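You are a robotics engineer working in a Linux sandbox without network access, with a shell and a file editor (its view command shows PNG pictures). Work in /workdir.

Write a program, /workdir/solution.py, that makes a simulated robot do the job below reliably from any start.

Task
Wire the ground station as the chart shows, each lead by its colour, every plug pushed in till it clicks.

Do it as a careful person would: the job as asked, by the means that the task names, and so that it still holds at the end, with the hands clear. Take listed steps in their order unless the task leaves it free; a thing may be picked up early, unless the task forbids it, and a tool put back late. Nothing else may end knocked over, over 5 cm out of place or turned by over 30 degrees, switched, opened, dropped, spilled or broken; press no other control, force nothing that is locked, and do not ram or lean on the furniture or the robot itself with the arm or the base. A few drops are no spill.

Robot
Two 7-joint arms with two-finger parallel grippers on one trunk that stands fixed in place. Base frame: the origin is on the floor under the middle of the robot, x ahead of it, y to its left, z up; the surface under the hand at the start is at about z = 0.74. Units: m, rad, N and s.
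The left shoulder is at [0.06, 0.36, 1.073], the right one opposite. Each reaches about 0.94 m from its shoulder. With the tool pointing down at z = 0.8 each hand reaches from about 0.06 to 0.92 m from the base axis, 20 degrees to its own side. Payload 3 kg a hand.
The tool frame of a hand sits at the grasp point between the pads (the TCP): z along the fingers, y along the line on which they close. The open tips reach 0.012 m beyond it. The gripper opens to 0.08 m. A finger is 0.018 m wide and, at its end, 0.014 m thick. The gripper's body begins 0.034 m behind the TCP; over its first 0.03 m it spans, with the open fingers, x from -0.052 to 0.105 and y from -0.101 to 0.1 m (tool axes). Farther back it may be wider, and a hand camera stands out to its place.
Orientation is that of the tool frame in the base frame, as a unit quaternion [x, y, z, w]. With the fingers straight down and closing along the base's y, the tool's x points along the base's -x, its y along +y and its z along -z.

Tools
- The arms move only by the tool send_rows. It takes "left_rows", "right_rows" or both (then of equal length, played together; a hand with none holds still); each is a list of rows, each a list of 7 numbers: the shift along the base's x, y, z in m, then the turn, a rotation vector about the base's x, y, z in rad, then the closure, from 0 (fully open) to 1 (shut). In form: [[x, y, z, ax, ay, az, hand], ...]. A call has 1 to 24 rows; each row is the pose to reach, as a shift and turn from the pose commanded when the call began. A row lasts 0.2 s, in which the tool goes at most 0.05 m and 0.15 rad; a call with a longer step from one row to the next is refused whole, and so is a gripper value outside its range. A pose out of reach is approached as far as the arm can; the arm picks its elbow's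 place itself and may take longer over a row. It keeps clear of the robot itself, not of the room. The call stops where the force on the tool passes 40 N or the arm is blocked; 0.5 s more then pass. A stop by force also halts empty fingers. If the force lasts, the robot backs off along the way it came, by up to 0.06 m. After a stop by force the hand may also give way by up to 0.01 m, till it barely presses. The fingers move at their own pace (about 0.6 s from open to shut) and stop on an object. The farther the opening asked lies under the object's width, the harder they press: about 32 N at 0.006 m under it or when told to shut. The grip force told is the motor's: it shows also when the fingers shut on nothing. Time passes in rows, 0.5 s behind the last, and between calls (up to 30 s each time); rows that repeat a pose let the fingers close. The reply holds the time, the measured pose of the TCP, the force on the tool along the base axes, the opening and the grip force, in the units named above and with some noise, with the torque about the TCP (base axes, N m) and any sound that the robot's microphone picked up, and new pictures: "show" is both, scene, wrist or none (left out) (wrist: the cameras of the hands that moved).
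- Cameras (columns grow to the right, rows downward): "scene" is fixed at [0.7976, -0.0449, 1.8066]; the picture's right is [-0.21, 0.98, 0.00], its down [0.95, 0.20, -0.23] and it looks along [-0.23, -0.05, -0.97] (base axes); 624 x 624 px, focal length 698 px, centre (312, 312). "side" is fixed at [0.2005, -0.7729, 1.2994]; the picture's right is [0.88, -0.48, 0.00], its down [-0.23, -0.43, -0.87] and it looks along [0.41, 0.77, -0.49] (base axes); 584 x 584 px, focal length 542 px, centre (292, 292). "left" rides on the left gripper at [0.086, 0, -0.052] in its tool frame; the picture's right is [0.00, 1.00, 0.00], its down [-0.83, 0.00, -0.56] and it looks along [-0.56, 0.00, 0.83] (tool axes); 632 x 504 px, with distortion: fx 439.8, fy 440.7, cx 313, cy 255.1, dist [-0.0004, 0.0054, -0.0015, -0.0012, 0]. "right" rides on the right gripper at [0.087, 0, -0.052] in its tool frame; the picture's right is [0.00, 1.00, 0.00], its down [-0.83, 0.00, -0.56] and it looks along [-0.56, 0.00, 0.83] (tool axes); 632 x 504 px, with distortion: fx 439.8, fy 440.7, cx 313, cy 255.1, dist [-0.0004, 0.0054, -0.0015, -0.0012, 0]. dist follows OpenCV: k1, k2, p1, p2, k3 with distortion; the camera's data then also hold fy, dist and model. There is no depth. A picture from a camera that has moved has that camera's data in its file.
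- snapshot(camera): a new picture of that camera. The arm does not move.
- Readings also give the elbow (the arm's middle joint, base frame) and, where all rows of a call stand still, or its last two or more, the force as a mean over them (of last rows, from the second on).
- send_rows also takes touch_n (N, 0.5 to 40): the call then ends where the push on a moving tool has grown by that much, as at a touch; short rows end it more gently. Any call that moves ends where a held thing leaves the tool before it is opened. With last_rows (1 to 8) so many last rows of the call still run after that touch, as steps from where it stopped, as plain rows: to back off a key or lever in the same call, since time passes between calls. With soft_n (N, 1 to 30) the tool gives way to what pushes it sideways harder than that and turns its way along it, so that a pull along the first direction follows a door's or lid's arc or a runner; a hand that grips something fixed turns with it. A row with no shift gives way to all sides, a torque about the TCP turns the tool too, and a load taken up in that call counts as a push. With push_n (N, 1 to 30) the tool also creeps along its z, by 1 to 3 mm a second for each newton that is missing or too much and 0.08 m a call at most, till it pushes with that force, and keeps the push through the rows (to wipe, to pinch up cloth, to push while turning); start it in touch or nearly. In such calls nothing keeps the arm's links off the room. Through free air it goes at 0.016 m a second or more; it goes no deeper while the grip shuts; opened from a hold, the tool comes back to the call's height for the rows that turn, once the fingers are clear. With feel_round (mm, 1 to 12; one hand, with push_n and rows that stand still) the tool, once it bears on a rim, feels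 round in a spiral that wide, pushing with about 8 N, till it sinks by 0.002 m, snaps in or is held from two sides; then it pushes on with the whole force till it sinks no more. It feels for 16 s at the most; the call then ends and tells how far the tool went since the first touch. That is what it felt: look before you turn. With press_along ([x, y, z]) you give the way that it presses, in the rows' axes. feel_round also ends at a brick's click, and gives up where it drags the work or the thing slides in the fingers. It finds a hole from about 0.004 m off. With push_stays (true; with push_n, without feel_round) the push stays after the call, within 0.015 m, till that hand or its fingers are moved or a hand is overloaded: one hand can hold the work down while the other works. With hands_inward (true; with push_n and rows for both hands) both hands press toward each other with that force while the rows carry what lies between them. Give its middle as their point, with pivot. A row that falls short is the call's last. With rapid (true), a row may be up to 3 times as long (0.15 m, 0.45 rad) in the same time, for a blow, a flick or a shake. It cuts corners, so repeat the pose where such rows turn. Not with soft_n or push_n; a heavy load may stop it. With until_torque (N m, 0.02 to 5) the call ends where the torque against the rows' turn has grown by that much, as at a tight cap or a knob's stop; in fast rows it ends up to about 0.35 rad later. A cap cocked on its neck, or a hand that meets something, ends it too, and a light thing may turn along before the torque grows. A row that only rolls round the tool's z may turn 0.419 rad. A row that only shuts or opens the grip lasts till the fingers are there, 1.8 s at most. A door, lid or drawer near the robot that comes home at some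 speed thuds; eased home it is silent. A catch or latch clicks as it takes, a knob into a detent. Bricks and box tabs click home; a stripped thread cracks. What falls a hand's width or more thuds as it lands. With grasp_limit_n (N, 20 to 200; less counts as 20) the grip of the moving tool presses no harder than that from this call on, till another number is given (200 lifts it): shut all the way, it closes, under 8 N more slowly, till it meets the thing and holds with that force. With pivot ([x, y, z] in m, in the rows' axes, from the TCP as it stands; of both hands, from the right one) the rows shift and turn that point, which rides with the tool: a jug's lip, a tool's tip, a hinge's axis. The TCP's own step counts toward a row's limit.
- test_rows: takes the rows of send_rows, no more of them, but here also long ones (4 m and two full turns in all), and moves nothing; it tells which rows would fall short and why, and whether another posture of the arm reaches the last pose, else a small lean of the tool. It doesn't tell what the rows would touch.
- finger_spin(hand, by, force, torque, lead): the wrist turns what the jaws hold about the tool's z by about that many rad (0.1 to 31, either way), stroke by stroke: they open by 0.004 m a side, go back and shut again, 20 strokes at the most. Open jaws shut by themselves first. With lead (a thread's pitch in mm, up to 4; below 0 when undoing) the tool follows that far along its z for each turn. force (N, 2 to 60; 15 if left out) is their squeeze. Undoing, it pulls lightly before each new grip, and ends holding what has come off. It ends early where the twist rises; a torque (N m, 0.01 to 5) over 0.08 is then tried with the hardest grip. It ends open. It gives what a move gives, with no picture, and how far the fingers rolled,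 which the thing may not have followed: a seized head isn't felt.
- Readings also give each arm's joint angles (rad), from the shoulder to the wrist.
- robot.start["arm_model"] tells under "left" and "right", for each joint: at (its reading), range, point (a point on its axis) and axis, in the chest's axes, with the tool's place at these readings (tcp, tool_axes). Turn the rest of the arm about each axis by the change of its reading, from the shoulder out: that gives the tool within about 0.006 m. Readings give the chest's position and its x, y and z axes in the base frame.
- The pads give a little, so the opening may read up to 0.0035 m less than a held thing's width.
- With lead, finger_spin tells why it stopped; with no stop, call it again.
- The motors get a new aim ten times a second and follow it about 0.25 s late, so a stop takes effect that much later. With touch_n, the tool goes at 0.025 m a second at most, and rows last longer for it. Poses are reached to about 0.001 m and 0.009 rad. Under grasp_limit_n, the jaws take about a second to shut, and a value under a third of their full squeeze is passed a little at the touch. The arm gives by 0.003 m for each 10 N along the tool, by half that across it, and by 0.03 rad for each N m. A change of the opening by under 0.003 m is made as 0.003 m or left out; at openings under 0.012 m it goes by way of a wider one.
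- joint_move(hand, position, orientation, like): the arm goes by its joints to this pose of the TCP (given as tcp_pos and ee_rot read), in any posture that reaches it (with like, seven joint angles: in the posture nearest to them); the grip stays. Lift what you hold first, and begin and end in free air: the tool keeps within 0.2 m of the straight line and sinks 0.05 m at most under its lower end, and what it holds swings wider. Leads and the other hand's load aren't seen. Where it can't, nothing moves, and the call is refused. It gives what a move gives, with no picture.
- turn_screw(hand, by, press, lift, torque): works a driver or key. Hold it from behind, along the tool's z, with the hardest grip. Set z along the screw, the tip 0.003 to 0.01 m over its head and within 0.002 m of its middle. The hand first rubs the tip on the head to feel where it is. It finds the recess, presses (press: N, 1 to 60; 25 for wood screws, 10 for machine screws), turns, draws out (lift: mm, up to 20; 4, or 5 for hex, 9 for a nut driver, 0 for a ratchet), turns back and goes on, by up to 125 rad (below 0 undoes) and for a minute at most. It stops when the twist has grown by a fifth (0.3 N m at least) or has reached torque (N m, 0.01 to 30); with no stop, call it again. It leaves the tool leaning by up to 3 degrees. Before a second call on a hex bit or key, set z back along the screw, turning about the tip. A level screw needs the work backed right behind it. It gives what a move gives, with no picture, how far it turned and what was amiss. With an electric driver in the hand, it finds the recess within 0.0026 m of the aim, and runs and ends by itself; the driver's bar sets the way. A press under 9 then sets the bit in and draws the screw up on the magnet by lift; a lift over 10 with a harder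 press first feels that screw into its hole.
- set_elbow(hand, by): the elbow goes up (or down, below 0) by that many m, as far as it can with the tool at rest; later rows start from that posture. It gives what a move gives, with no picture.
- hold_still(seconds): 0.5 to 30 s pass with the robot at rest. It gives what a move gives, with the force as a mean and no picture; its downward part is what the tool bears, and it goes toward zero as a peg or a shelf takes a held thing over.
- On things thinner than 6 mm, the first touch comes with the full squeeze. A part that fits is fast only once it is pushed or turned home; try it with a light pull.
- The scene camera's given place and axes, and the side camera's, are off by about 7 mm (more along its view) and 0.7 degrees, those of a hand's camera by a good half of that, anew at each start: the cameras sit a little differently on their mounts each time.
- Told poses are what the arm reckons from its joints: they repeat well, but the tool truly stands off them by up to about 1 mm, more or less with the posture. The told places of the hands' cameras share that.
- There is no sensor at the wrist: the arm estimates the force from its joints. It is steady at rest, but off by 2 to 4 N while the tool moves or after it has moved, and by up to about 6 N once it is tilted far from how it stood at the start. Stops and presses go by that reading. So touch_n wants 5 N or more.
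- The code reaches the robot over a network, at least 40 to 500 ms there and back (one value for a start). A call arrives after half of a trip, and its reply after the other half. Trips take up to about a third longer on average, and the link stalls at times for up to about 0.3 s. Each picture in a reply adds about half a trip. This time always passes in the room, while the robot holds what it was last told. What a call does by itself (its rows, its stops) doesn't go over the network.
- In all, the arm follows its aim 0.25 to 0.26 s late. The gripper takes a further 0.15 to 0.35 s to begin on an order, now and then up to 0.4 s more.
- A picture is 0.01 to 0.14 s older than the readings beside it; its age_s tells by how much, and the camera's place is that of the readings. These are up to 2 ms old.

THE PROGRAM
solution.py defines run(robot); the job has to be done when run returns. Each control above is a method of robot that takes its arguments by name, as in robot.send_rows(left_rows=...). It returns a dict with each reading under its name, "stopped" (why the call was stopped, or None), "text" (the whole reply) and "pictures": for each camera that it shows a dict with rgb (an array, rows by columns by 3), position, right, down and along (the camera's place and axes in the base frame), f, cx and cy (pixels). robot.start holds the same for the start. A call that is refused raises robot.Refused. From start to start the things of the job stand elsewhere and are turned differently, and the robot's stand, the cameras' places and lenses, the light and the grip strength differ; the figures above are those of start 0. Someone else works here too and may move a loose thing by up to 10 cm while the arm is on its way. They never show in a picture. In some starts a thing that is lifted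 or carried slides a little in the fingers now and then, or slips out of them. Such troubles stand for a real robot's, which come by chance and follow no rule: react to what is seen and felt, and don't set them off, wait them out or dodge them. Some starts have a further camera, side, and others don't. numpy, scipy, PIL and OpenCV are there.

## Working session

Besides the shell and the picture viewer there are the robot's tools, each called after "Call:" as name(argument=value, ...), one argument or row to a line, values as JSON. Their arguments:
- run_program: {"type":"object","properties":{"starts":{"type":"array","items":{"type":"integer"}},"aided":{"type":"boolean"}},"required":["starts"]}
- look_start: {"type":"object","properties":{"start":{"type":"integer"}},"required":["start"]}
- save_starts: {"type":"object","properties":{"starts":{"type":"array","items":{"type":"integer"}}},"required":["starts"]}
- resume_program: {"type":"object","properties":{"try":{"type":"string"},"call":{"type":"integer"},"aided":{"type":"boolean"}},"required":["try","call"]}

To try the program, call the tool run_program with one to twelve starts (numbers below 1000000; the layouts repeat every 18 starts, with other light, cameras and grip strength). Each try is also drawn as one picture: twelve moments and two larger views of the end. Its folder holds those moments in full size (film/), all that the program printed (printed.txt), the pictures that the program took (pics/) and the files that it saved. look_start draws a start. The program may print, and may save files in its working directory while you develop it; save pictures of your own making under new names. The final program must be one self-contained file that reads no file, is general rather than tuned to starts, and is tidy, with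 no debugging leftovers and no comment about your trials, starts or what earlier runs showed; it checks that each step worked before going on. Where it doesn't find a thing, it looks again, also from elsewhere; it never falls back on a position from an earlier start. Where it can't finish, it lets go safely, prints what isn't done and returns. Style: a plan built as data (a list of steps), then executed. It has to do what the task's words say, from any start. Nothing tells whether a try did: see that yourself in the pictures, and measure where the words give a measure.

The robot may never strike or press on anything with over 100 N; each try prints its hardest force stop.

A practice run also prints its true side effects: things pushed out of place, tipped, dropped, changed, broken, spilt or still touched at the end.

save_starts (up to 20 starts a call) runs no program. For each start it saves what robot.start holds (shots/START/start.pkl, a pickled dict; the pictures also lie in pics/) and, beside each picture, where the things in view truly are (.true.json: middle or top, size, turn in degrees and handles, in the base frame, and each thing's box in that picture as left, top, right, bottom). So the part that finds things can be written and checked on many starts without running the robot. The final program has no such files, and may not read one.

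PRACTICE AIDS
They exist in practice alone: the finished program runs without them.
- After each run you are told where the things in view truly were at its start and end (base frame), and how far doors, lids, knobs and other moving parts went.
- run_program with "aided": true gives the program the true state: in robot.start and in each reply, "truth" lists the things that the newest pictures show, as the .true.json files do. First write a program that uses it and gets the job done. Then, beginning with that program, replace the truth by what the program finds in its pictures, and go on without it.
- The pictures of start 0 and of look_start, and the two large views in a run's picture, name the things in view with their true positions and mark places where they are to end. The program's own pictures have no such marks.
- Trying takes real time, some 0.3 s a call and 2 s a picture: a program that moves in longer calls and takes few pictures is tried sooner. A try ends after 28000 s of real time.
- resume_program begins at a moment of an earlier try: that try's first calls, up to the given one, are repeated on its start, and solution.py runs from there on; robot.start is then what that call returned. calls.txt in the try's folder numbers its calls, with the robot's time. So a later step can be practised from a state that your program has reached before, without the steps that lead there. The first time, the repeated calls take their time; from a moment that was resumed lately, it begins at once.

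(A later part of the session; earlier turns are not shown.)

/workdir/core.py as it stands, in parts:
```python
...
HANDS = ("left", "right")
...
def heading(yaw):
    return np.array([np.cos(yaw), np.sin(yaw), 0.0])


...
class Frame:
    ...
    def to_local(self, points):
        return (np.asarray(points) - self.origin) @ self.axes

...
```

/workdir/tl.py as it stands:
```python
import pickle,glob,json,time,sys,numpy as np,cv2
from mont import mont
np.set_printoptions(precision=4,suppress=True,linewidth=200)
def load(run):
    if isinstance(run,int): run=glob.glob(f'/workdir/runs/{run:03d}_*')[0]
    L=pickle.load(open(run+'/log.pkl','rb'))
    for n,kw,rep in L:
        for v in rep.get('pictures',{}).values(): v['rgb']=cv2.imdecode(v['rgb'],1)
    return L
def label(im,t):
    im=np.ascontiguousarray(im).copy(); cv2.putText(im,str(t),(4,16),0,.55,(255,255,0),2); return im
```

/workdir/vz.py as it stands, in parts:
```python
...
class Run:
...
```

View /workdir/v/w.png

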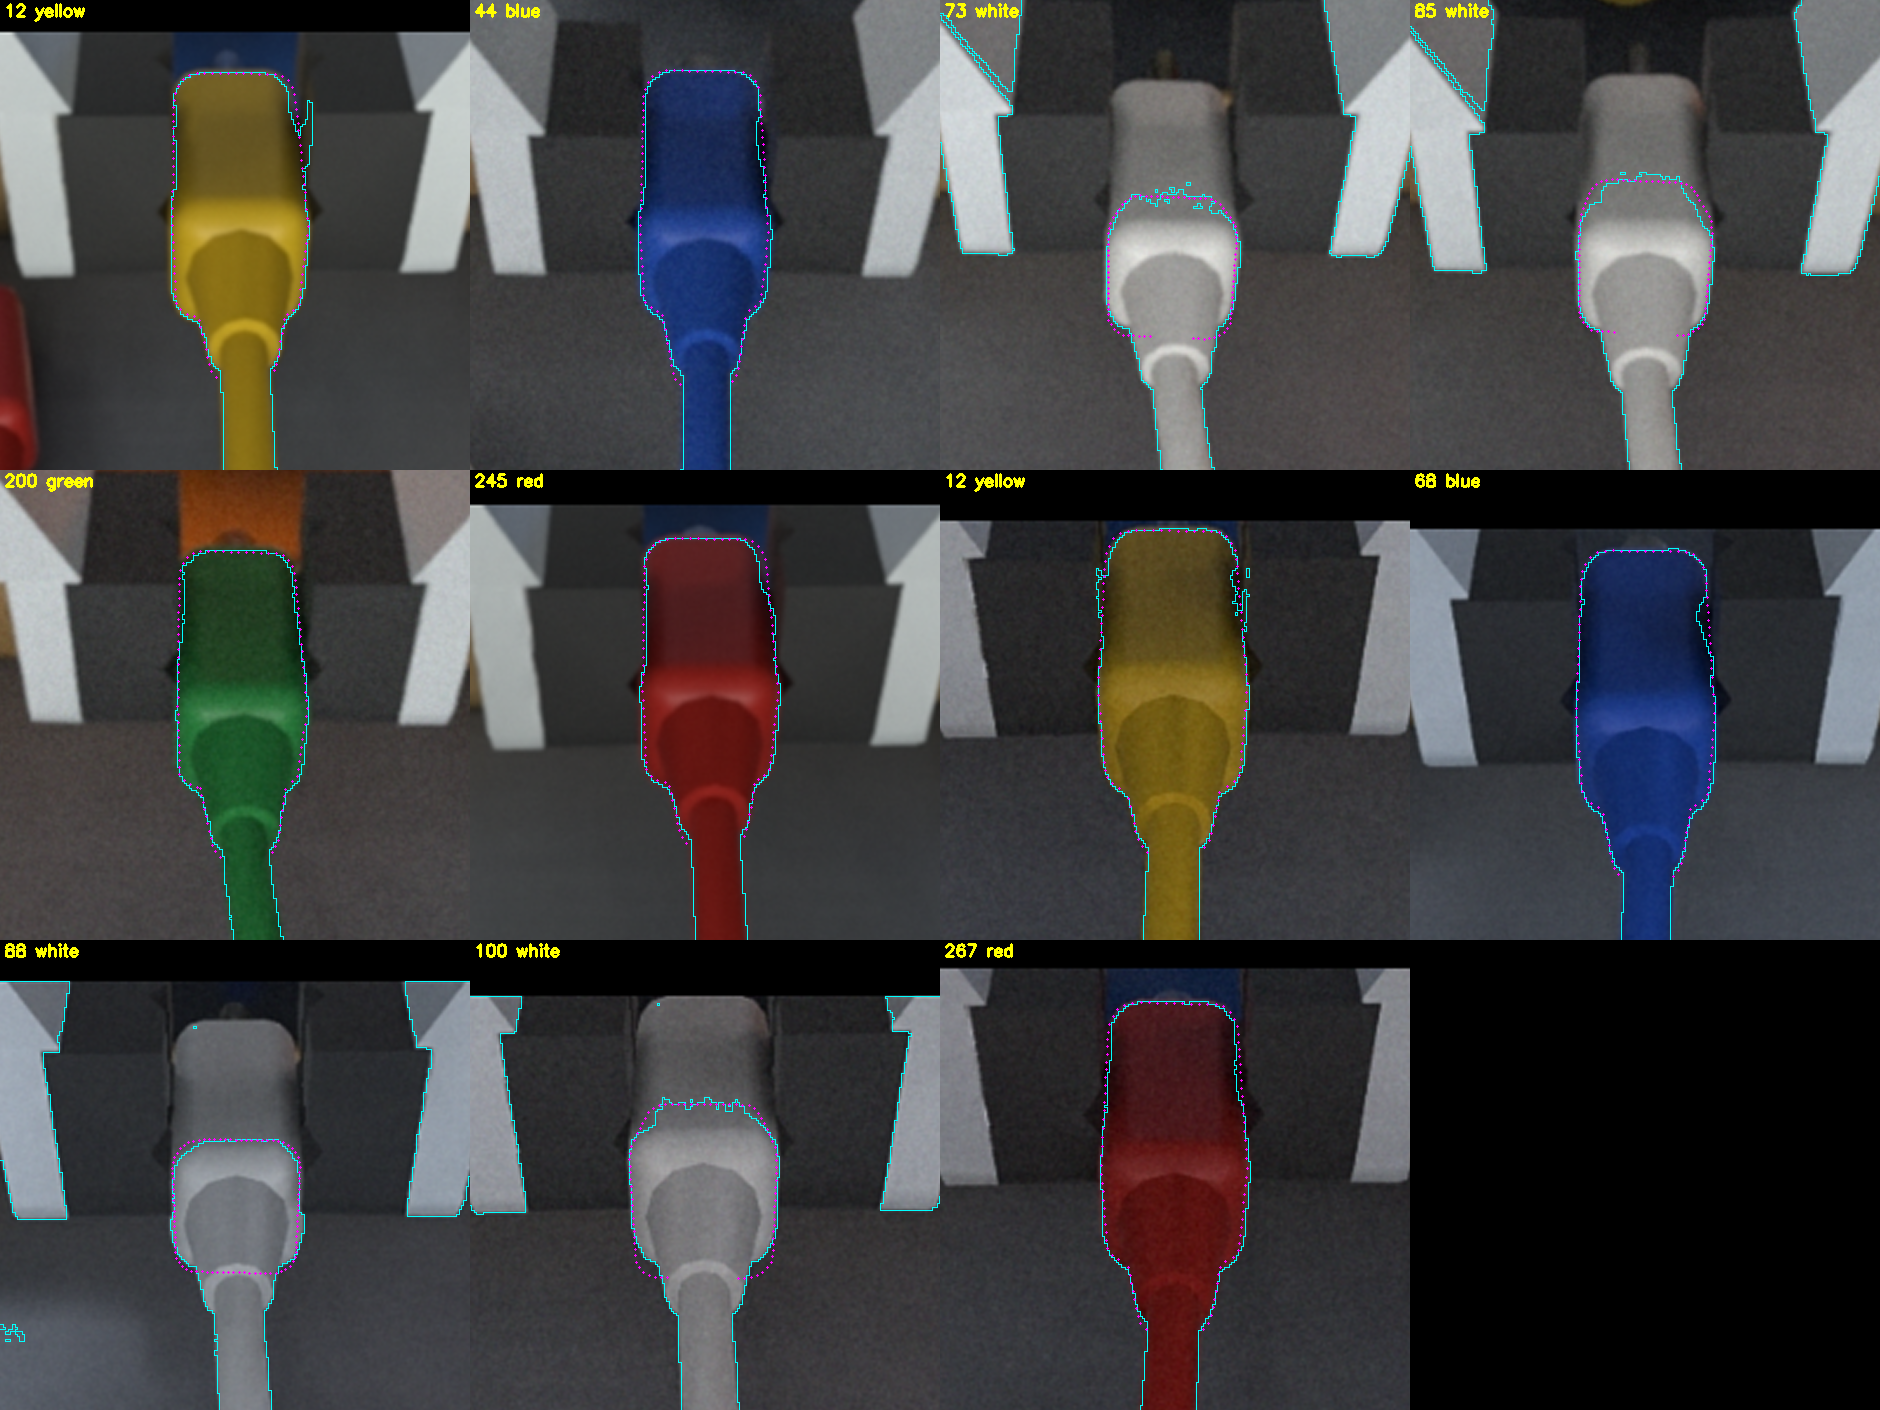

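```bash
cd /workdir && sed -n '160,400p' runs/006_start0/trace.txt | cut -c1-200 | grep -v look_closely; echo; sed -n '1,400p' runs/006_start3/trace.txt | cut -c1-200 | awk '/#6green/{f=1} f' | grep -v look_closely | head -90; grep -n "<" runs/006_start3/trace.txt | cut -c1-200 | head -30
```

```text
[200 621.8]   measure_held  -> [-60.3 -87.5 42.3 1° -1.9°]
[202 628.2]    < stopped in row 4 (right hand): it sank and bears again, or is held from two sides; the commanded pose is now the measured one snap
[202 628.2]   insert  -> True
[204 633.1] WIRE (#3green)
[205 635.5]   survey (green) -> (([-162.7 -168.7 6.0 33° -0.1°]))
[205 635.5]   choose_grip  -> (G(5.7 right [-227.5 -267.4 12.7 -60° 3.0°] off129 shift))
[206 639.2]   choose_grip  -> (G(4.7 right [-170.2 -175.5 17.6 34° 3.0°] off11 D))
[209 645.5]   take  -> True
[210 650.2]   measure_held  -> [-57.4 86.6 42.8 2° -0.6°]
[212 656.7]    < stopped in row 4 (right hand): it sank and bears again, or is held from two sides; the commanded pose is now the measured one snap
[212 656.7]   insert  -> True
[214 662.1] WIRE (#0red)
[215 664.5]   survey (red) -> (([-43.4 244.1 6.1 9° 0.0°] [-29.1 155.3 6.0 8° 0.2°]))
[215 664.5]   choose_grip  -> (G(3.2 left [-54.3 242.4 19.0 -9° 11.0°] off11 D))
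[216 668.3]   choose_grip  -> (G(2.4 left [-53.4 240.9 19.0 -9° 11.0°] off11 D))
[218 672.8]    < stopped in row 5 (left hand): the force on the tool changed by as much as was asked; the commanded pose now lies on the row's line, as far along as th None
[218 672.8]   take  -> False
[221 679.6]   survey (red) -> (([-42.5 244.4 5.9 9° -0.3°] [-28.6 155.5 6.0 9° 0.2°]))
[221 679.6]   choose_grip  -> (G(4.4 left [-53.4 242.8 19.0 -9° 11.0°] off11 D))
[222 683.5]   choose_grip  -> (G(3.7 left [-53.5 240.8 16.0 -9° 11.0°] off11 D))
[223 686.2]   take  -> False
[226 693.7]   survey (red) -> (([-42.8 244.2 6.0 9° 0.2°] [-28.9 155.3 6.1 9° 0.3°]))
[226 693.7]   choose_grip  -> (G(6.6 left [-53.7 242.5 19.0 -9° 11.0°] off11 D))
[227 697.5]   choose_grip  -> (G(5.7 left [-53.2 240.9 16.0 -9° 11.0°] off11 D))
[228 700.3]   take  -> False
[231 707.6]   survey (red) -> (([-42.8 244.0 6.1 9° -0.2°] [-28.6 155.1 6.1 9° 0.2°]))
[231 707.6]   choose_grip  -> (G(8.6 left [-53.7 242.3 19.0 -9° 11.0°] off11 D))
[232 711.5]   choose_grip  -> (G(6.7 left [-83.3 237.2 13.1 0° 3.0°] off41 shift))
[234 716.3]    < stopped in row 6 (left hand): the force on the tool changed by as much as was asked; the commanded pose now lies on the row's line, as far along as th None
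[235 717.7]   take  -> True
[235 717.7]   free_spot  -> [-140.9 280.8 13.1 -9° 3.0°]
[237 722.3]   shift  -> None
[240 729.9]   survey (red) -> (([-28.9 155.5 6.1 9° 0.5°] [-97.4 278.9 6.0 0° -0.1°]))
[240 729.9]   choose_grip  -> (G(0.2 left [-104.4 278.9 15.0 0° 3.0°] off7 D))
[241 733.6]   choose_grip  -> (G(0.0 left [-99.1 277.2 15.0 0° 3.0°] off2 D))
[244 740.1]   take  -> True
[245 742.7]   measure_held  -> [-59.2 262.7 43.8 -0° -0.4°]
[247 749.1]    < stopped in row 4 (left hand): it sank and bears again, or is held from two sides; the commanded pose is now the measured one snap
[247 749.1]   insert  -> True
[249 754.6] WIRE (#5red)
[250 757.1]   survey (red) -> (([-29.0 155.5 6.0 9° 0.5°]))
[250 757.1]   choose_grip  -> (G(21.3 left [-189.3 148.4 13.1 -18° 3.0°] off161 shift))
[251 761.2]   choose_grip  -> (G(13.6 left [-93.6 146.4 13.1 18° 3.0°] off65 shift))
[253 766.2]    < stopped in row 6 (left hand): the force on the tool changed by as much as was asked; the commanded pose now lies on the row's line, as far along as th None
[253 766.2]   take  -> False
[256 773.1]   survey (red) -> (([-28.6 154.9 6.1 10° -0.1°]))
[256 773.1]   choose_grip  -> (G(19.7 right [-196.4 152.9 13.8 -36° 11.0°] off169 shift))
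[257 778.2]   choose_grip  -> (G(12.1 right [-69.5 145.2 13.8 -12° 11.0°] off41 shift))
[260 785.2]   take  -> True
[260 785.2]   free_spot  -> [-142.3 100.3 13.8 -23° 11.0°]
[262 789.9]   shift  -> None
[264 795.1]    < stopped in row 9 (right hand): the force on the tool passed its limit at 62 N (the readings are from after the stop); the commanded pose is now the me None
[265 797.0]    < stopped in row 2 (right hand): the force on the tool passed its limit at 45 N (the readings are from after the stop); the commanded pose is now the me None
[265 797.0]    F right [6.8, 8.2, -12.4]
[265 797.0]   survey (red) -> (([-104.3 85.5 6.2 -21° 0.3°]))
[265 797.0]   choose_grip  -> (G(1.0 right [-114.5 89.4 14.6 -21° 3.0°] off11 D))
[266 800.0]   choose_grip  -> (G(0.4 right [-106.0 86.0 14.6 -21° 3.0°] off2 D))
[269 806.2]   take  -> True
[270 809.7]   measure_held  -> [-62.0 -33.8 43.7 0° -0.3°]
[272 815.9]    < stopped in row 4 (right hand): it sank and bears again, or is held from two sides; the commanded pose is now the measured one snap
[272 815.9]   insert  -> True
[274 820.9] filled 8

[191 483.6] WIRE (#6green)
[192 485.7]   survey (green) -> (([-57.3 -348.8 6.1 38° -0.1°] [-112.2 -278.1 6.0 38° -0.0°]))
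[192 485.7]   choose_grip  -> (G(0.2 right [-58.9 -350.0 13.9 38° 3.0°] off2 D))
[193 489.1]   choose_grip  -> (G(0.2 right [-57.2 -351.4 13.9 38° 3.0°] off2 D))
[194 491.1]   take  -> False
[197 497.4]   survey (green) -> (([-57.2 -348.5 6.0 38° -0.3°] [-112.1 -277.7 6.0 38° 0.3°]))
[197 497.4]   choose_grip  -> (G(2.2 right [-58.8 -349.7 13.9 38° 3.0°] off2 D))
[198 500.7]   choose_grip  -> (G(2.2 right [-57.6 -351.7 13.9 38° 3.0°] off2 D))
[199 502.7]   take  -> False
[202 509.0]   survey (green) -> (([-112.1 -277.9 6.0 38° -0.2°] [-57.3 -348.7 6.1 37° -0.4°]))
[202 509.0]   choose_grip  -> (G(4.2 right [-58.9 -349.9 13.9 37° 3.0°] off2 D))
[203 512.3]   choose_grip  -> (G(4.2 right [-56.9 -351.0 13.9 38° 3.0°] off2 D))
[204 514.3]   take  -> False
[207 520.7]   survey (green) -> (([-57.2 -348.6 6.0 38° -0.4°] [-112.1 -278.0 6.0 37° -0.2°]))
[207 520.7]   choose_grip  -> (G(4.8 right [-89.0 -374.3 12.0 37° 3.0°] off41 shift))
[208 524.1]   choose_grip  -> (G(4.8 right [-87.9 -375.6 12.0 38° 3.0°] off41 shift))
[209 526.1]   take  -> False
[212 532.8]   survey (green) -> (([-112.2 -277.8 6.0 38° -0.1°] [-57.2 -348.5 6.0 38° -0.2°]))
[212 532.8]   choose_grip  -> (G(4.9 right [-102.1 -383.5 12.0 37° 3.0°] off57 shift))
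[213 536.1]   choose_grip  -> (G(4.9 right [-100.5 -385.5 12.0 38° 3.0°] off57 shift))
[214 538.3]   take  -> False
[217 545.2]   survey (green) -> (([-57.0 -348.7 6.0 38° -0.7°] [-111.9 -277.9 6.1 38° -0.1°]))
[217 545.2]   choose_grip  -> (G(5.1 right [-114.7 -393.1 12.0 37° 3.0°] off73 shift))
[218 548.5]   choose_grip  -> (G(5.1 right [-112.8 -395.3 12.0 38° 3.0°] off73 shift))
[219 550.7]   take  -> False
[222 557.4]   survey (green) -> (([-112.0 -278.1 6.0 38° -0.2°] [-57.1 -348.8 6.0 37° -0.6°]))
[222 557.4]   choose_grip  -> (G(5.3 right [-127.9 -402.6 12.0 37° 3.0°] off89 shift))
[223 560.7]   choose_grip  -> (G(5.2 right [-126.3 -404.0 12.0 34° 3.0°] off89 shift))
[224 563.1]   take  -> False
[226 567.8] Not done: the green plug didn't go into POWER 5 V
[226 567.8] WIRE (#3green)
[227 569.8]   survey (green) -> (([-112.0 -278.0 5.9 38° -0.1°] [-57.2 -348.8 6.0 38° -0.3°]))
[227 569.8]   choose_grip  -> (G(1.8 right [-117.5 -282.3 18.0 38° 11.0°] off7 D))
[228 573.1]   choose_grip  -> (G(0.9 right [-112.4 -280.3 15.0 38° 11.0°] off2 D))
[229 575.1]   take  -> False
[232 581.6]   survey (green) -> (([-57.1 -348.5 6.1 37° -0.5°] [-112.1 -277.9 6.0 38° -0.0°]))
[232 581.6]   choose_grip  -> (G(3.8 right [-117.7 -282.1 18.0 38° 11.0°] off7 D))
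[233 584.9]   choose_grip  -> (G(2.9 right [-112.7 -280.6 15.0 38° 11.0°] off2 D))
[234 586.9]   take  -> False
[237 593.4]   survey (green) -> (([-112.0 -278.1 6.0 37° -0.1°] [-57.0 -348.7 6.0 38° -0.3°]))
[237 593.4]   choose_grip  -> (G(4.8 right [-143.9 -303.8 12.0 37° 3.0°] off41 shift))
[238 596.7]   choose_grip  -> (G(4.8 right [-143.0 -304.3 12.0 38° 3.0°] off41 shift))
[239 598.7]   take  -> False
[242 605.4]   survey (green) -> (([-112.2 -277.8 6.0 38° -0.2°] [-57.2 -348.5 6.0 38° -0.1°]))
[242 605.4]   choose_grip  -> (G(4.9 right [-156.8 -313.2 12.0 37° 3.0°] off57 shift))
[243 608.7]   choose_grip  -> (G(4.9 right [-112.3 -280.5 15.0 38° 11.0°] off2 D))
[244 610.6]   take  -> False
[247 617.3]   survey (green) -> (([-57.0 -348.7 6.1 37° -0.7°] [-112.0 -278.1 6.0 38° -0.0°]))
[247 617.3]   choose_grip  -> (G(4.9 right [-157.1 -313.0 12.0 38° 3.0°] off57 shift))
[248 620.5]   choose_grip  -> (G(4.9 right [-156.0 -314.3 12.0 38° 3.0°] off57 shift))
[249 622.7]   take  -> False
[252 629.4]   survey (green) -> (([-57.1 -348.7 5.9 37° -0.5°] [-112.1 -277.9 6.1 38° -0.1°]))
[252 629.4]   choose_grip  -> (G(5.1 right [-169.4 -322.9 12.0 42° 3.0°] off73 shift))
[253 632.7]   choose_grip  -> (G(5.1 right [-168.3 -324.0 12.0 43° 3.0°] off73 shift))
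[254 634.9]   take  -> False
[257 641.5]   survey (green) -> (([-111.9 -277.9 6.0 38° -0.1°] [-57.0 -348.6 6.1 38° -0.3°]))
[257 641.5]   choose_grip  -> (G(5.3 right [-181.3 -333.6 12.0 42° 3.0°] off89 shift))
[258 644.9]   choose_grip  -> (G(5.3 right [-180.0 -335.2 12.0 38° 3.0°] off89 shift))
[259 647.3]   take  -> False
[261 652.0] Not done: the green plug didn't go into RECORDER DC IN
[261 652.0] WIRE (#0red)
[262 654.1]   survey (red) -> (([-66.7 359.4 6.0 -15° 0.0°] [-90.3 272.4 6.1 -15° -0.1°]))
[262 654.1]   choose_grip  -> (G(0.0 left [-68.6 359.9 15.0 -15° 3.0°] off2 D))
[263 657.4]   choose_grip  -> (G(0.0 left [-68.8 361.0 15.0 -15° 3.0°] off2 D))
[266 662.7]   take  -> True
[267 665.6]   measure_held  -> [-59.8 261.5 43.4 -0° -1.2°]
[269 671.9]    < stopped in row 4 (left hand): it sank and bears again, or is held from two sides; the commanded pose is now the measured one snap
[269 671.9]   insert  -> True
[271 676.0] WIRE (#5red)
[272 678.0]   survey (red) -> (([-88.5 270.0 6.0 1° 0.1°]))
[272 678.0]   choose_grip  -> (G(4.7 left [-129.5 270.1 13.1 2° 3.0°] off41 shift))
[273 681.2]   choose_grip  -> (G(4.7 left [-130.4 270.7 13.1 0° 3.0°] off41 shift))
[276 686.3]   take  -> True
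[276 686.3]   free_spot  -> [-141.0 220.0 13.1 0° 3.0°]
[278 690.1]    < stopped in row 3 (left hand): the force on the tool changed by as much as was asked; the commanded pose now lies on the row's line, as far along as th None
[278 690.1]   shift  -> None
[281 696.3]   survey (red) -> (([-100.3 218.3 6.0 -0° -0.3°]))
[281 696.3]   choose_grip  -> (G(6.3 left [-194.4 235.0 13.1 -32° 3.0°] off97 shift))
[282 699.4]   choose_grip  -> (G(6.2 left [-186.9 232.8 13.1 -28° 3.0°] off89 shift))
[284 703.8]    < stopped in row 6 (left hand): the force on the tool passed its limit at 40 N (the readings are from after the stop); the commanded pose is now the mea None
[285 705.5]   take  -> True
[285 705.5]   free_spot  -> [-326.9 253.6 13.1 -28° 3.0°]
[287 709.9]   shift  -> None
[290 716.6]   survey (red) -> (([-243.5 216.4 6.0 -18° 0.7°]))
[290 716.6]   choose_grip  -> (G(0.4 left [-245.4 217.0 15.0 -18° 3.0°] off2 D))
[291 719.6]   choose_grip  -> (G(0.4 left [-245.5 218.5 15.0 -18° 3.0°] off2 D))
[294 724.9]   take  -> True
[295 729.7]   measure_held  -> [-61.4 -33.6 44.3 -0° -1.7°]
[297 748.6]    F left [-4.2, -4.1, -11.1]
[297 748.6]   insert  -> False
8:[14 33.8]    < stopped in row 4 (left hand): it sank and bears again, or is held from two sides; the commanded pose is now the measured one snap
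10:[15 36.5]    < None pop
18:[26 64.1]    < stopped in row 4 (left hand): it sank and bears again, or is held from two sides; the commanded pose is now the measured one snap
20:[27 66.9]    < None pop
28:[38 92.3]    < stopped in row 4 (left hand): it sank and bears again, or is held from two sides; the commanded pose is now the measured one snap
37:[48 118.1]    < stopped in row 4 (left hand): it sank and bears again, or is held from two sides; the commanded pose is now the measured one snap
39:[49 120.9]    < None pop
47:[60 147.0]    < stopped in row 4 (left hand): it sank and bears again, or is held from two sides; the commanded pose is now the measured one snap
56:[70 174.5]    < stopped in row 4 (right hand): it sank and bears again, or is held from two sides; the commanded pose is now the measured one snap
65:[80 198.9]    < stopped in row 4 (right hand): it sank and bears again, or is held from two sides; the commanded pose is now the measured one snap
243:[269 671.9]    < stopped in row 4 (left hand): it sank and bears again, or is held from two sides; the commanded pose is now the measured one snap
252:[278 690.1]    < stopped in row 3 (left hand): the force on the tool changed by as much as was asked; the commanded pose now lies on the row's line, as far along as th None
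258:[284 703.8]    < stopped in row 6 (left hand): the force on the tool passed its limit at 40 N (the readings are from after the stop); the commanded pose is now the mea None
```

```bash
cd /workdir && cat >> vz.py <<'E'
    def show(s,idx):
        for i in idx:
            n,kw,r=s.L[i]
            hs=[h for h in HANDS if h+'_rows' in kw] or ([kw['hand']] if 'hand' in kw else [])
            print(i,n,{k:(len(v) if 'rows' in k else v) for k,v in kw.items()},r.get('time_s'),(r.get('stopped') or '')[:90],r.get('heard') or '')
            for h in hs:
                R=Rotation.from_quat(r[h+'_ee_rot']).as_matrix(); yaw=np.arctan2(-R[0,1],R[1,1]); pitch=np.arctan2(R[:,2]@heading(yaw),-R[2,2])
                print('    ',h,(s.st[h].to_local(r[h+'_tcp_pos'])*1000).round(1),np.degrees([yaw,pitch]).round(1),'last row',np.round(kw.get(h+'_rows',[[0]])[-1],4),'F',r[h+'_force'],'w',r[h+'_width'],'q',r[h+'_joint angles'])
            extra=[k for k in r if k not in s.L[0][2] and not k.endswith('mean force') and 'allow' not in k and k not in('truth','heard')]
            if extra: print('    ',{k:r[k] for k in extra})
            odd=[l for l in r['text'].split('\n') if l.split(':')[0] not in r and 'allow' not in l]
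            if odd: print('    TEXT',odd)
E
cat > m4.py <<'E'
from vz import *
R=Run('006_start3'); R.show([193,194,195,228,229,283,284,285,296,297,298,299,300,301])
R=Run('006_start0'); R.show([117,118,217,218,222,223,252,253,262,263,264,265,266])
E
python3 m4.py; tail -32 runs/006_start3/trace.txt | cut -c1-200
```

```text
193 send_rows {'show': 'wrist', 'right_rows': 11, 'left_rows': 11} 489.1  
     left [-197.4  419.1  361. ] [  0.2 -10.2] last row [-0.035   0.21    0.      0.     -0.2094 -0.      0.7   ] F [0.0, -0.5, -1.0] w 0.0238 q [-0.047, -0.099, -0.084, 2.073, -0.021, 1.344, -0.122]
     right [ -73.6 -366.5   85.4] [37.1  2.8] last row [ 0.0885 -0.1531 -0.275   0.1451 -0.4198  0.646   0.7   ] F [1.7, -0.3, 0.9] w 0.0238 q [0.002, 0.529, -0.002, 2.035, 0.059, 0.541, -0.696]
194 send_rows {'right_rows': 5} 491.1  
     right [ -53.6 -354.4   37.2] [37.4  2.9] last row [ 0.0199  0.0127 -0.048   0.      0.      0.0034  0.7   ] F [1.8, -0.2, 2.1] w 0.0238 q [0.012, 0.677, 0.007, 1.927, 0.054, 0.496, -0.682]
195 send_rows {'right_rows': 3} 492.2  
     right [ -53.7 -354.4   37.3] [37.4  2.9] last row [0.  0.  0.  0.  0.  0.  0.7] F [1.8, -0.1, 2.1] w 0.0238 q [0.014, 0.677, 0.007, 1.929, 0.054, 0.496, -0.682]
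228 send_rows {'show': 'wrist', 'right_rows': 11, 'left_rows': 11} 573.1  
     left [-197.5  418.6  361.2] [  0.5 -10.1] last row [-0.035   0.21    0.      0.     -0.2094 -0.      0.7   ] F [0.6, 1.5, -0.1] w 0.0238 q [-0.068, -0.099, -0.063, 2.073, -0.017, 1.344, -0.119]
     right [-128.1 -295.5   85.4] [37.   2.8] last row [ 0.0338 -0.0822 -0.275   0.1444 -0.42    0.6429  0.7   ] F [2.1, 0.5, 0.5] w 0.0238 q [0.08, 0.424, 0.045, 2.225, 0.019, 0.452, -0.541]
229 send_rows {'right_rows': 5} 575.1  
     right [-108.7 -282.2   38.7] [37.6 10.9] last row [ 0.0193  0.013  -0.047   0.0857 -0.1102  0.0059  0.7   ] F [0.8, -1.0, 0.6] w 0.0238 q [0.005, 0.572, 0.136, 2.199, 0.112, 0.209, -0.649]
283 send_rows {'left_rows': 8} 702.0  
     left [-186.7  233.3   34. ] [-28.4   3.2] last row [-0.0616  0.0146 -0.0499 -0.      0.     -0.4935  0.8   ] F [-1.0, -0.6, 0.5] w 0.016 q [0.147, 0.464, 0.073, 2.377, -0.075, 0.246, -0.213]
284 send_rows {'touch_n': 7, 'left_rows': 6} 703.8 stopped in row 6 (left hand): the force on the tool passed its limit at 40 N (the readings 
     left [-187.4  232.6   12.8] [-28.4   3.1] last row [ 0.     0.    -0.022  0.     0.     0.     0.8  ] F [0.0, -0.8, 0.8] w 0.016 q [0.157, 0.525, 0.063, 2.36, -0.082, 0.206, -0.206]
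     {'stops so far': '1, the hardest at 40 N', 'stopped in row 6 (left hand)': 'the force on the tool passed its limit at 40 N (the readings are from after the stop); the commanded pose is now the measured one'}
285 send_rows {'left_rows': 3} 705.5  
     left [-187.3  232.6   13. ] [-28.4   3.2] last row [ 0.      0.      0.     -0.001   0.0005 -0.      1.    ] F [0.1, -0.7, 0.9] w 0.0031 q [0.157, 0.525, 0.061, 2.36, -0.082, 0.206, -0.206]
     {'stops so far': '1, the hardest at 40 N'}
296 send_rows {'left_rows': 5} 731.4  
     left [-23.7 -33.9  50.1] [-0.2  3.2] last row [ 0.0359 -0.     -0.0016  0.      0.      0.      1.    ] F [-3.0, 0.2, 1.4] w 0.0117 q [0.459, 1.018, 0.11, 1.236, -0.159, 0.846, 0.613]
     {'stops so far': '1, the hardest at 40 N'}
297 send_rows {'push_n': 24.0, 'feel_round': 4, 'press_along': [0.999999992829016, 0.00011975795599857162, 0.0], 'left_rows': 4} 748.6  
     left [-18.8 -33.8  51.7] [0.2 1.3] last row [0. 0. 0. 0. 0. 0. 1.] F [-4.2, -4.1, -11.1] w 0.0117 q [0.443, 1.044, 0.124, 1.178, -0.127, 0.899, 0.586]
     {'the left tool went since the first touch': [0.0035, 0.0001, 0.0015], 'stops so far': '1, the hardest at 40 N'}
298 send_rows {'left_rows': 10} 751.1  
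     left [-115.6  -31.3   60.2] [-0.   3.8] last row [-0.1012 -0.      0.      0.0201 -0.0304 -0.0034  1.    ] F [-0.7, 0.2, -0.9] w 0.0117 q [0.508, 0.754, 0.101, 1.707, -0.171, 0.632, 0.714]
     {'stops so far': '1, the hardest at 40 N'}
299 send_rows {'touch_n': 7, 'left_rows': 8} 753.3  
     left [-115.1  -31.9   25.2] [-0.   3.8] last row [ 0.      0.     -0.0348  0.      0.      0.      1.    ] F [-0.8, 0.6, 0.3] w 0.0117 q [0.517, 0.827, 0.091, 1.679, -0.178, 0.586, 0.721]
     {'stops so far': '1, the hardest at 40 N'}
300 send_rows {'left_rows': 3} 754.9  
     left [-115.1  -31.9   25.1] [-0.   3.8] last row [0.  0.  0.  0.  0.  0.  0.7] F [-0.8, 0.6, 0.4] w 0.0238 q [0.517, 0.827, 0.091, 1.679, -0.178, 0.586, 0.721]
     {'stops so far': '1, the hardest at 40 N'}
301 send_rows {'left_rows': 14} 758.4  
     left [-160.1  212.1  368.4] [  0.2 -21. ] last row [-0.045   0.2438  0.343  -0.0001  0.4363  0.      0.7   ] F [-0.1, -0.5, -0.4] w 0.0238 q [0.169, 0.175, 0.065, 1.705, 0.077, 1.62, 0.225]
     {'stops so far': '1, the hardest at 40 N'}
117 send_rows {'show': 'wrist', 'right_rows': 12, 'left_rows': 12} 378.4  
     left [-199.7  420.2  358.9] [  0.4 -10.4] last row [-0.0359  0.2098  0.      0.0009 -0.2094  0.      0.7   ] F [-0.1, 0.3, 0.2] w 0.0236 q [0.021, -0.117, -0.056, 2.1, -0.01, 1.339, -0.026]
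     right [-133.3   21.9   84.9] [28.  3.] last row [ 0.029   0.2336 -0.275   0.1056 -0.4277  0.4772  0.7   ] F [-1.4, -0.5, -0.6] w 0.0236 q [0.599, 0.611, -0.04, 1.888, 0.009, 0.592, 0.072]
118 send_rows {'right_rows': 5} 380.8  
     right [-112.5   30.5   36.9] [28.  3.] last row [ 0.0203  0.0093 -0.048  -0.     -0.      0.0053  0.7   ] F [0.2, 0.4, -1.0] w 0.0236 q [0.586, 0.763, -0.033, 1.765, 0.009, 0.564, 0.068]
217 send_rows {'left_rows': 6} 671.0  
     left [-52.2 240.6  42.8] [-8.9 10.9] last row [ 0.0147  0.0007 -0.044   0.0005 -0.1402 -0.3138  0.6375] F [0.6, 0.6, 7.8] w 0.0286 q [0.157, 0.689, 0.082, 1.946, -0.206, 0.321, 0.251]
218 send_rows {'touch_n': 7, 'left_rows': 6} 672.8 stopped in row 5 (left hand): the force on the tool changed by as much as was asked; the c 
     left [-51.1 240.4  39.5] [-8.9 11.4] last row [ 0.      0.     -0.022   0.      0.      0.      0.6375] F [-0.3, 0.2, 8.8] w 0.0287 q [0.147, 0.7, 0.091, 1.944, -0.202, 0.305, 0.243]
     {'stopped in row 5 (left hand)': "the force on the tool changed by as much as was asked; the commanded pose now lies on the row's line, as far along as the tool got"}
222 send_rows {'show': 'wrist', 'left_rows': 10, 'right_rows': 10} 683.5  
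     left [-69.6 241.1  81.7] [8.5 2.2] last row [ 0.0976  0.0312 -0.275   0.0338 -0.4354  0.1438  0.7   ] F [-0.1, 0.6, 0.6] w 0.0236 q [0.185, 0.595, 0.075, 1.922, -0.127, 0.6, 0.501]
     right [-199.7 -420.   359.9] [  0.2 -10.1] last row [-0.0351 -0.21    0.     -0.0001 -0.2094  0.      0.7   ] F [-0.7, -0.3, -1.2] w 0.0236 q [0.386, -0.108, -0.56, 2.07, -0.089, 1.339, -0.141]
223 send_rows {'left_rows': 6} 686.2  
     left [-56.  241.   34.3] [-8.8 10.2] last row [ 0.0138  0.0001 -0.047  -0.0002 -0.1402 -0.3028  0.6375] F [0.0, 0.0, 1.4] w 0.0286 q [0.159, 0.703, 0.08, 1.944, -0.241, 0.328, 0.283]
252 send_rows {'left_rows': 6} 764.0  
     left [-93.  146.6  35.1] [18.1  2.9] last row [-0.0399 -0.0054 -0.0499 -0.     -0.      0.1545  0.7375] F [1.7, -0.2, 0.0] w 0.0206 q [0.269, 0.719, 0.143, 1.861, -0.244, 0.539, 0.899]
253 send_rows {'touch_n': 7, 'left_rows': 6} 766.2 stopped in row 6 (left hand): the force on the tool changed by as much as was asked; the c 
     left [-92.1 146.1  16.3] [18.1  3.2] last row [ 0.      0.     -0.022   0.      0.      0.      0.7375] F [1.8, -0.6, 2.8] w 0.0207 q [0.278, 0.761, 0.133, 1.845, -0.251, 0.504, 0.906]
     {'stopped in row 6 (left hand)': "the force on the tool changed by as much as was asked; the commanded pose now lies on the row's line, as far along as the tool got"}
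262 send_rows {'touch_n': 7, 'right_rows': 3} 789.9  
     right [-140.9  101.2   14.9] [-22.5  11.2] last row [ 0.     0.    -0.007  0.     0.     0.     1.   ] F [-0.4, -1.2, -1.8] w 0.0026 q [0.944, 0.873, -0.279, 1.691, 0.063, 0.525, 1.108]
263 send_rows {'right_rows': 3} 791.7  
     right [-140.9  101.2   14.9] [-22.5  11.2] last row [0.  0.  0.  0.  0.  0.  0.7] F [-0.4, -1.2, -1.5] w 0.0236 q [0.944, 0.873, -0.279, 1.691, 0.063, 0.525, 1.107]
264 send_rows {'right_rows': 16} 795.1 stopped in row 9 (right hand): the force on the tool passed its limit at 62 N (the reading 
     right [-142.9   38.5  188.5] [-16.9   3.1] last row [-0.0242 -0.3102  0.3449  0.1137  0.5684  0.3831  0.7   ] F [3.1, 3.5, -9.2] w 0.0377 q [0.885, 0.464, -0.312, 1.836, 0.091, 0.86, 0.84]
     {'stops so far': '1, the hardest at 62 N', 'stopped in row 9 (right hand)': 'the force on the tool passed its limit at 62 N (the readings are from after the stop); the commanded pose is now the measured one'}
265 send_rows {'show': 'wrist', 'left_rows': 9, 'right_rows': 9} 797.0 stopped in row 2 (right hand): the force on the tool passed its limit at 45 N (the reading 
     left [-196.7  399.9  359.7] [  0.1 -11.4] last row [ 0.0359 -0.2098  0.     -0.0009  0.2094 -0.      0.7   ] F [1.4, 0.1, 0.1] w 0.0236 q [-0.098, -0.098, 0.099, 2.073, 0.005, 1.365, 0.002]
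     right [-140.1   27.5  184.6] [-16.3   1. ] last row [-0.0222 -0.2485  0.1715  0.1061  0.4293  0.2798  0.7   ] F [6.8, 8.2, -12.4] w 0.032 q [0.848, 0.468, -0.297, 1.834, 0.122, 0.878, 0.785]
     {'stops so far': '2, the hardest at 62 N', 'stopped in row 2 (right hand)': 'the force on the tool passed its limit at 45 N (the readings are from after the stop); the commanded pose is now the measured one'}
266 send_rows {'show': 'wrist', 'right_rows': 6, 'left_rows': 6} 800.0  
     left [-200.   420.1  360. ] [  0.1 -10.4] last row [-0.0034  0.0201  0.0003 -0.0041 -0.0238  0.0028  0.7   ] F [2.1, 0.5, 0.0] w 0.0236 q [-0.115, -0.119, 0.077, 2.1, 0.002, 1.342, -0.04]
     right [-125.4   93.8   88.1] [-20.3   3.1] last row [ 0.0138  0.0669 -0.0996  0.0249 -0.045  -0.0738  0.7   ] F [-0.2, -0.4, -1.9] w 0.0241 q [0.852, 0.74, -0.232, 1.665, 0.182, 0.714, 0.901]
     {'stops so far': '2, the hardest at 62 N'}
[287 709.9]   shift  -> None
[290 716.6]   survey (red) -> (([-243.5 216.4 6.0 -18° 0.7°]))
[290 716.6]   choose_grip  -> (G(0.4 left [-245.4 217.0 15.0 -18° 3.0°] off2 D))
[291 719.6]   look_closely  -> ([-243.6 217.9 6.7 -18° -0.4°])
[291 719.6]   choose_grip  -> (G(0.4 left [-245.5 218.5 15.0 -18° 3.0°] off2 D))
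[294 724.9]   take  -> True
[295 729.7]   measure_held  -> [-61.4 -33.6 44.3 -0° -1.7°]
[297 748.6]    F left [-4.2, -4.1, -11.1]
[297 748.6]   insert  -> False
[299 753.3]   put_back (#5red G(0.4 left [-245.5 218.5 15.0 -18° 3.0°] off2 D)) -> None
[302 760.5]   survey (red) -> (([-111.0 -32.7 6.2 -30° 1.0°]))
[302 760.5]   choose_grip  -> (G(0.4 right [-112.7 -31.6 13.9 -30° 3.0°] off2 D))
[303 763.9]   look_closely  -> ([-111.0 -31.7 5.9 -30° -0.8°])
[303 763.9]   choose_grip  -> (G(0.4 right [-112.7 -30.7 13.9 -30° 3.0°] off2 D))
[304 765.7]   take  -> False
[307 772.0]   survey (red) -> (([-112.8 -29.9 6.0 -29° -0.6°]))
[307 772.0]   choose_grip  -> (G(1.4 left [-122.4 -24.5 18.0 -29° 3.0°] off11 D))
[308 775.6]   look_closely  -> ([-110.4 -30.5 6.9 -30° -0.4°])
[308 775.6]   choose_grip  -> (G(2.6 left [-112.2 -29.5 15.0 -30° 3.0°] off2 D))
[309 777.7]   take  -> False
[312 784.3]   survey (red) -> (([-110.8 -32.8 6.1 -31° 0.5°]))
[312 784.3]   choose_grip  -> (G(4.4 right [-112.5 -31.8 13.9 -31° 3.0°] off2 D))
[313 787.6]   look_closely  -> ([-110.6 -31.7 5.7 -30° -0.3°])
[313 787.6]   choose_grip  -> (G(4.4 right [-112.3 -30.7 13.9 -30° 3.0°] off2 D))
[314 789.5]   take  -> False
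[317 796.0]   survey (red) -> (([-112.3 -30.1 6.1 -30° -0.3°]))
[317 796.0]   choose_grip  -> (G(3.7 left [-121.8 -24.6 19.0 -30° 11.0°] off11 D))
[318 799.6]   look_closely  -> ([-110.1 -30.6 6.8 -30° -0.5°])
[318 799.6]   choose_grip  -> (G(6.6 left [-111.9 -29.6 15.0 -30° 3.0°] off2 D))
[319 801.7]   take  -> False
[321 806.2] Not done: the red plug didn't go into POWER 12 V
[321 806.2] filled 5
```

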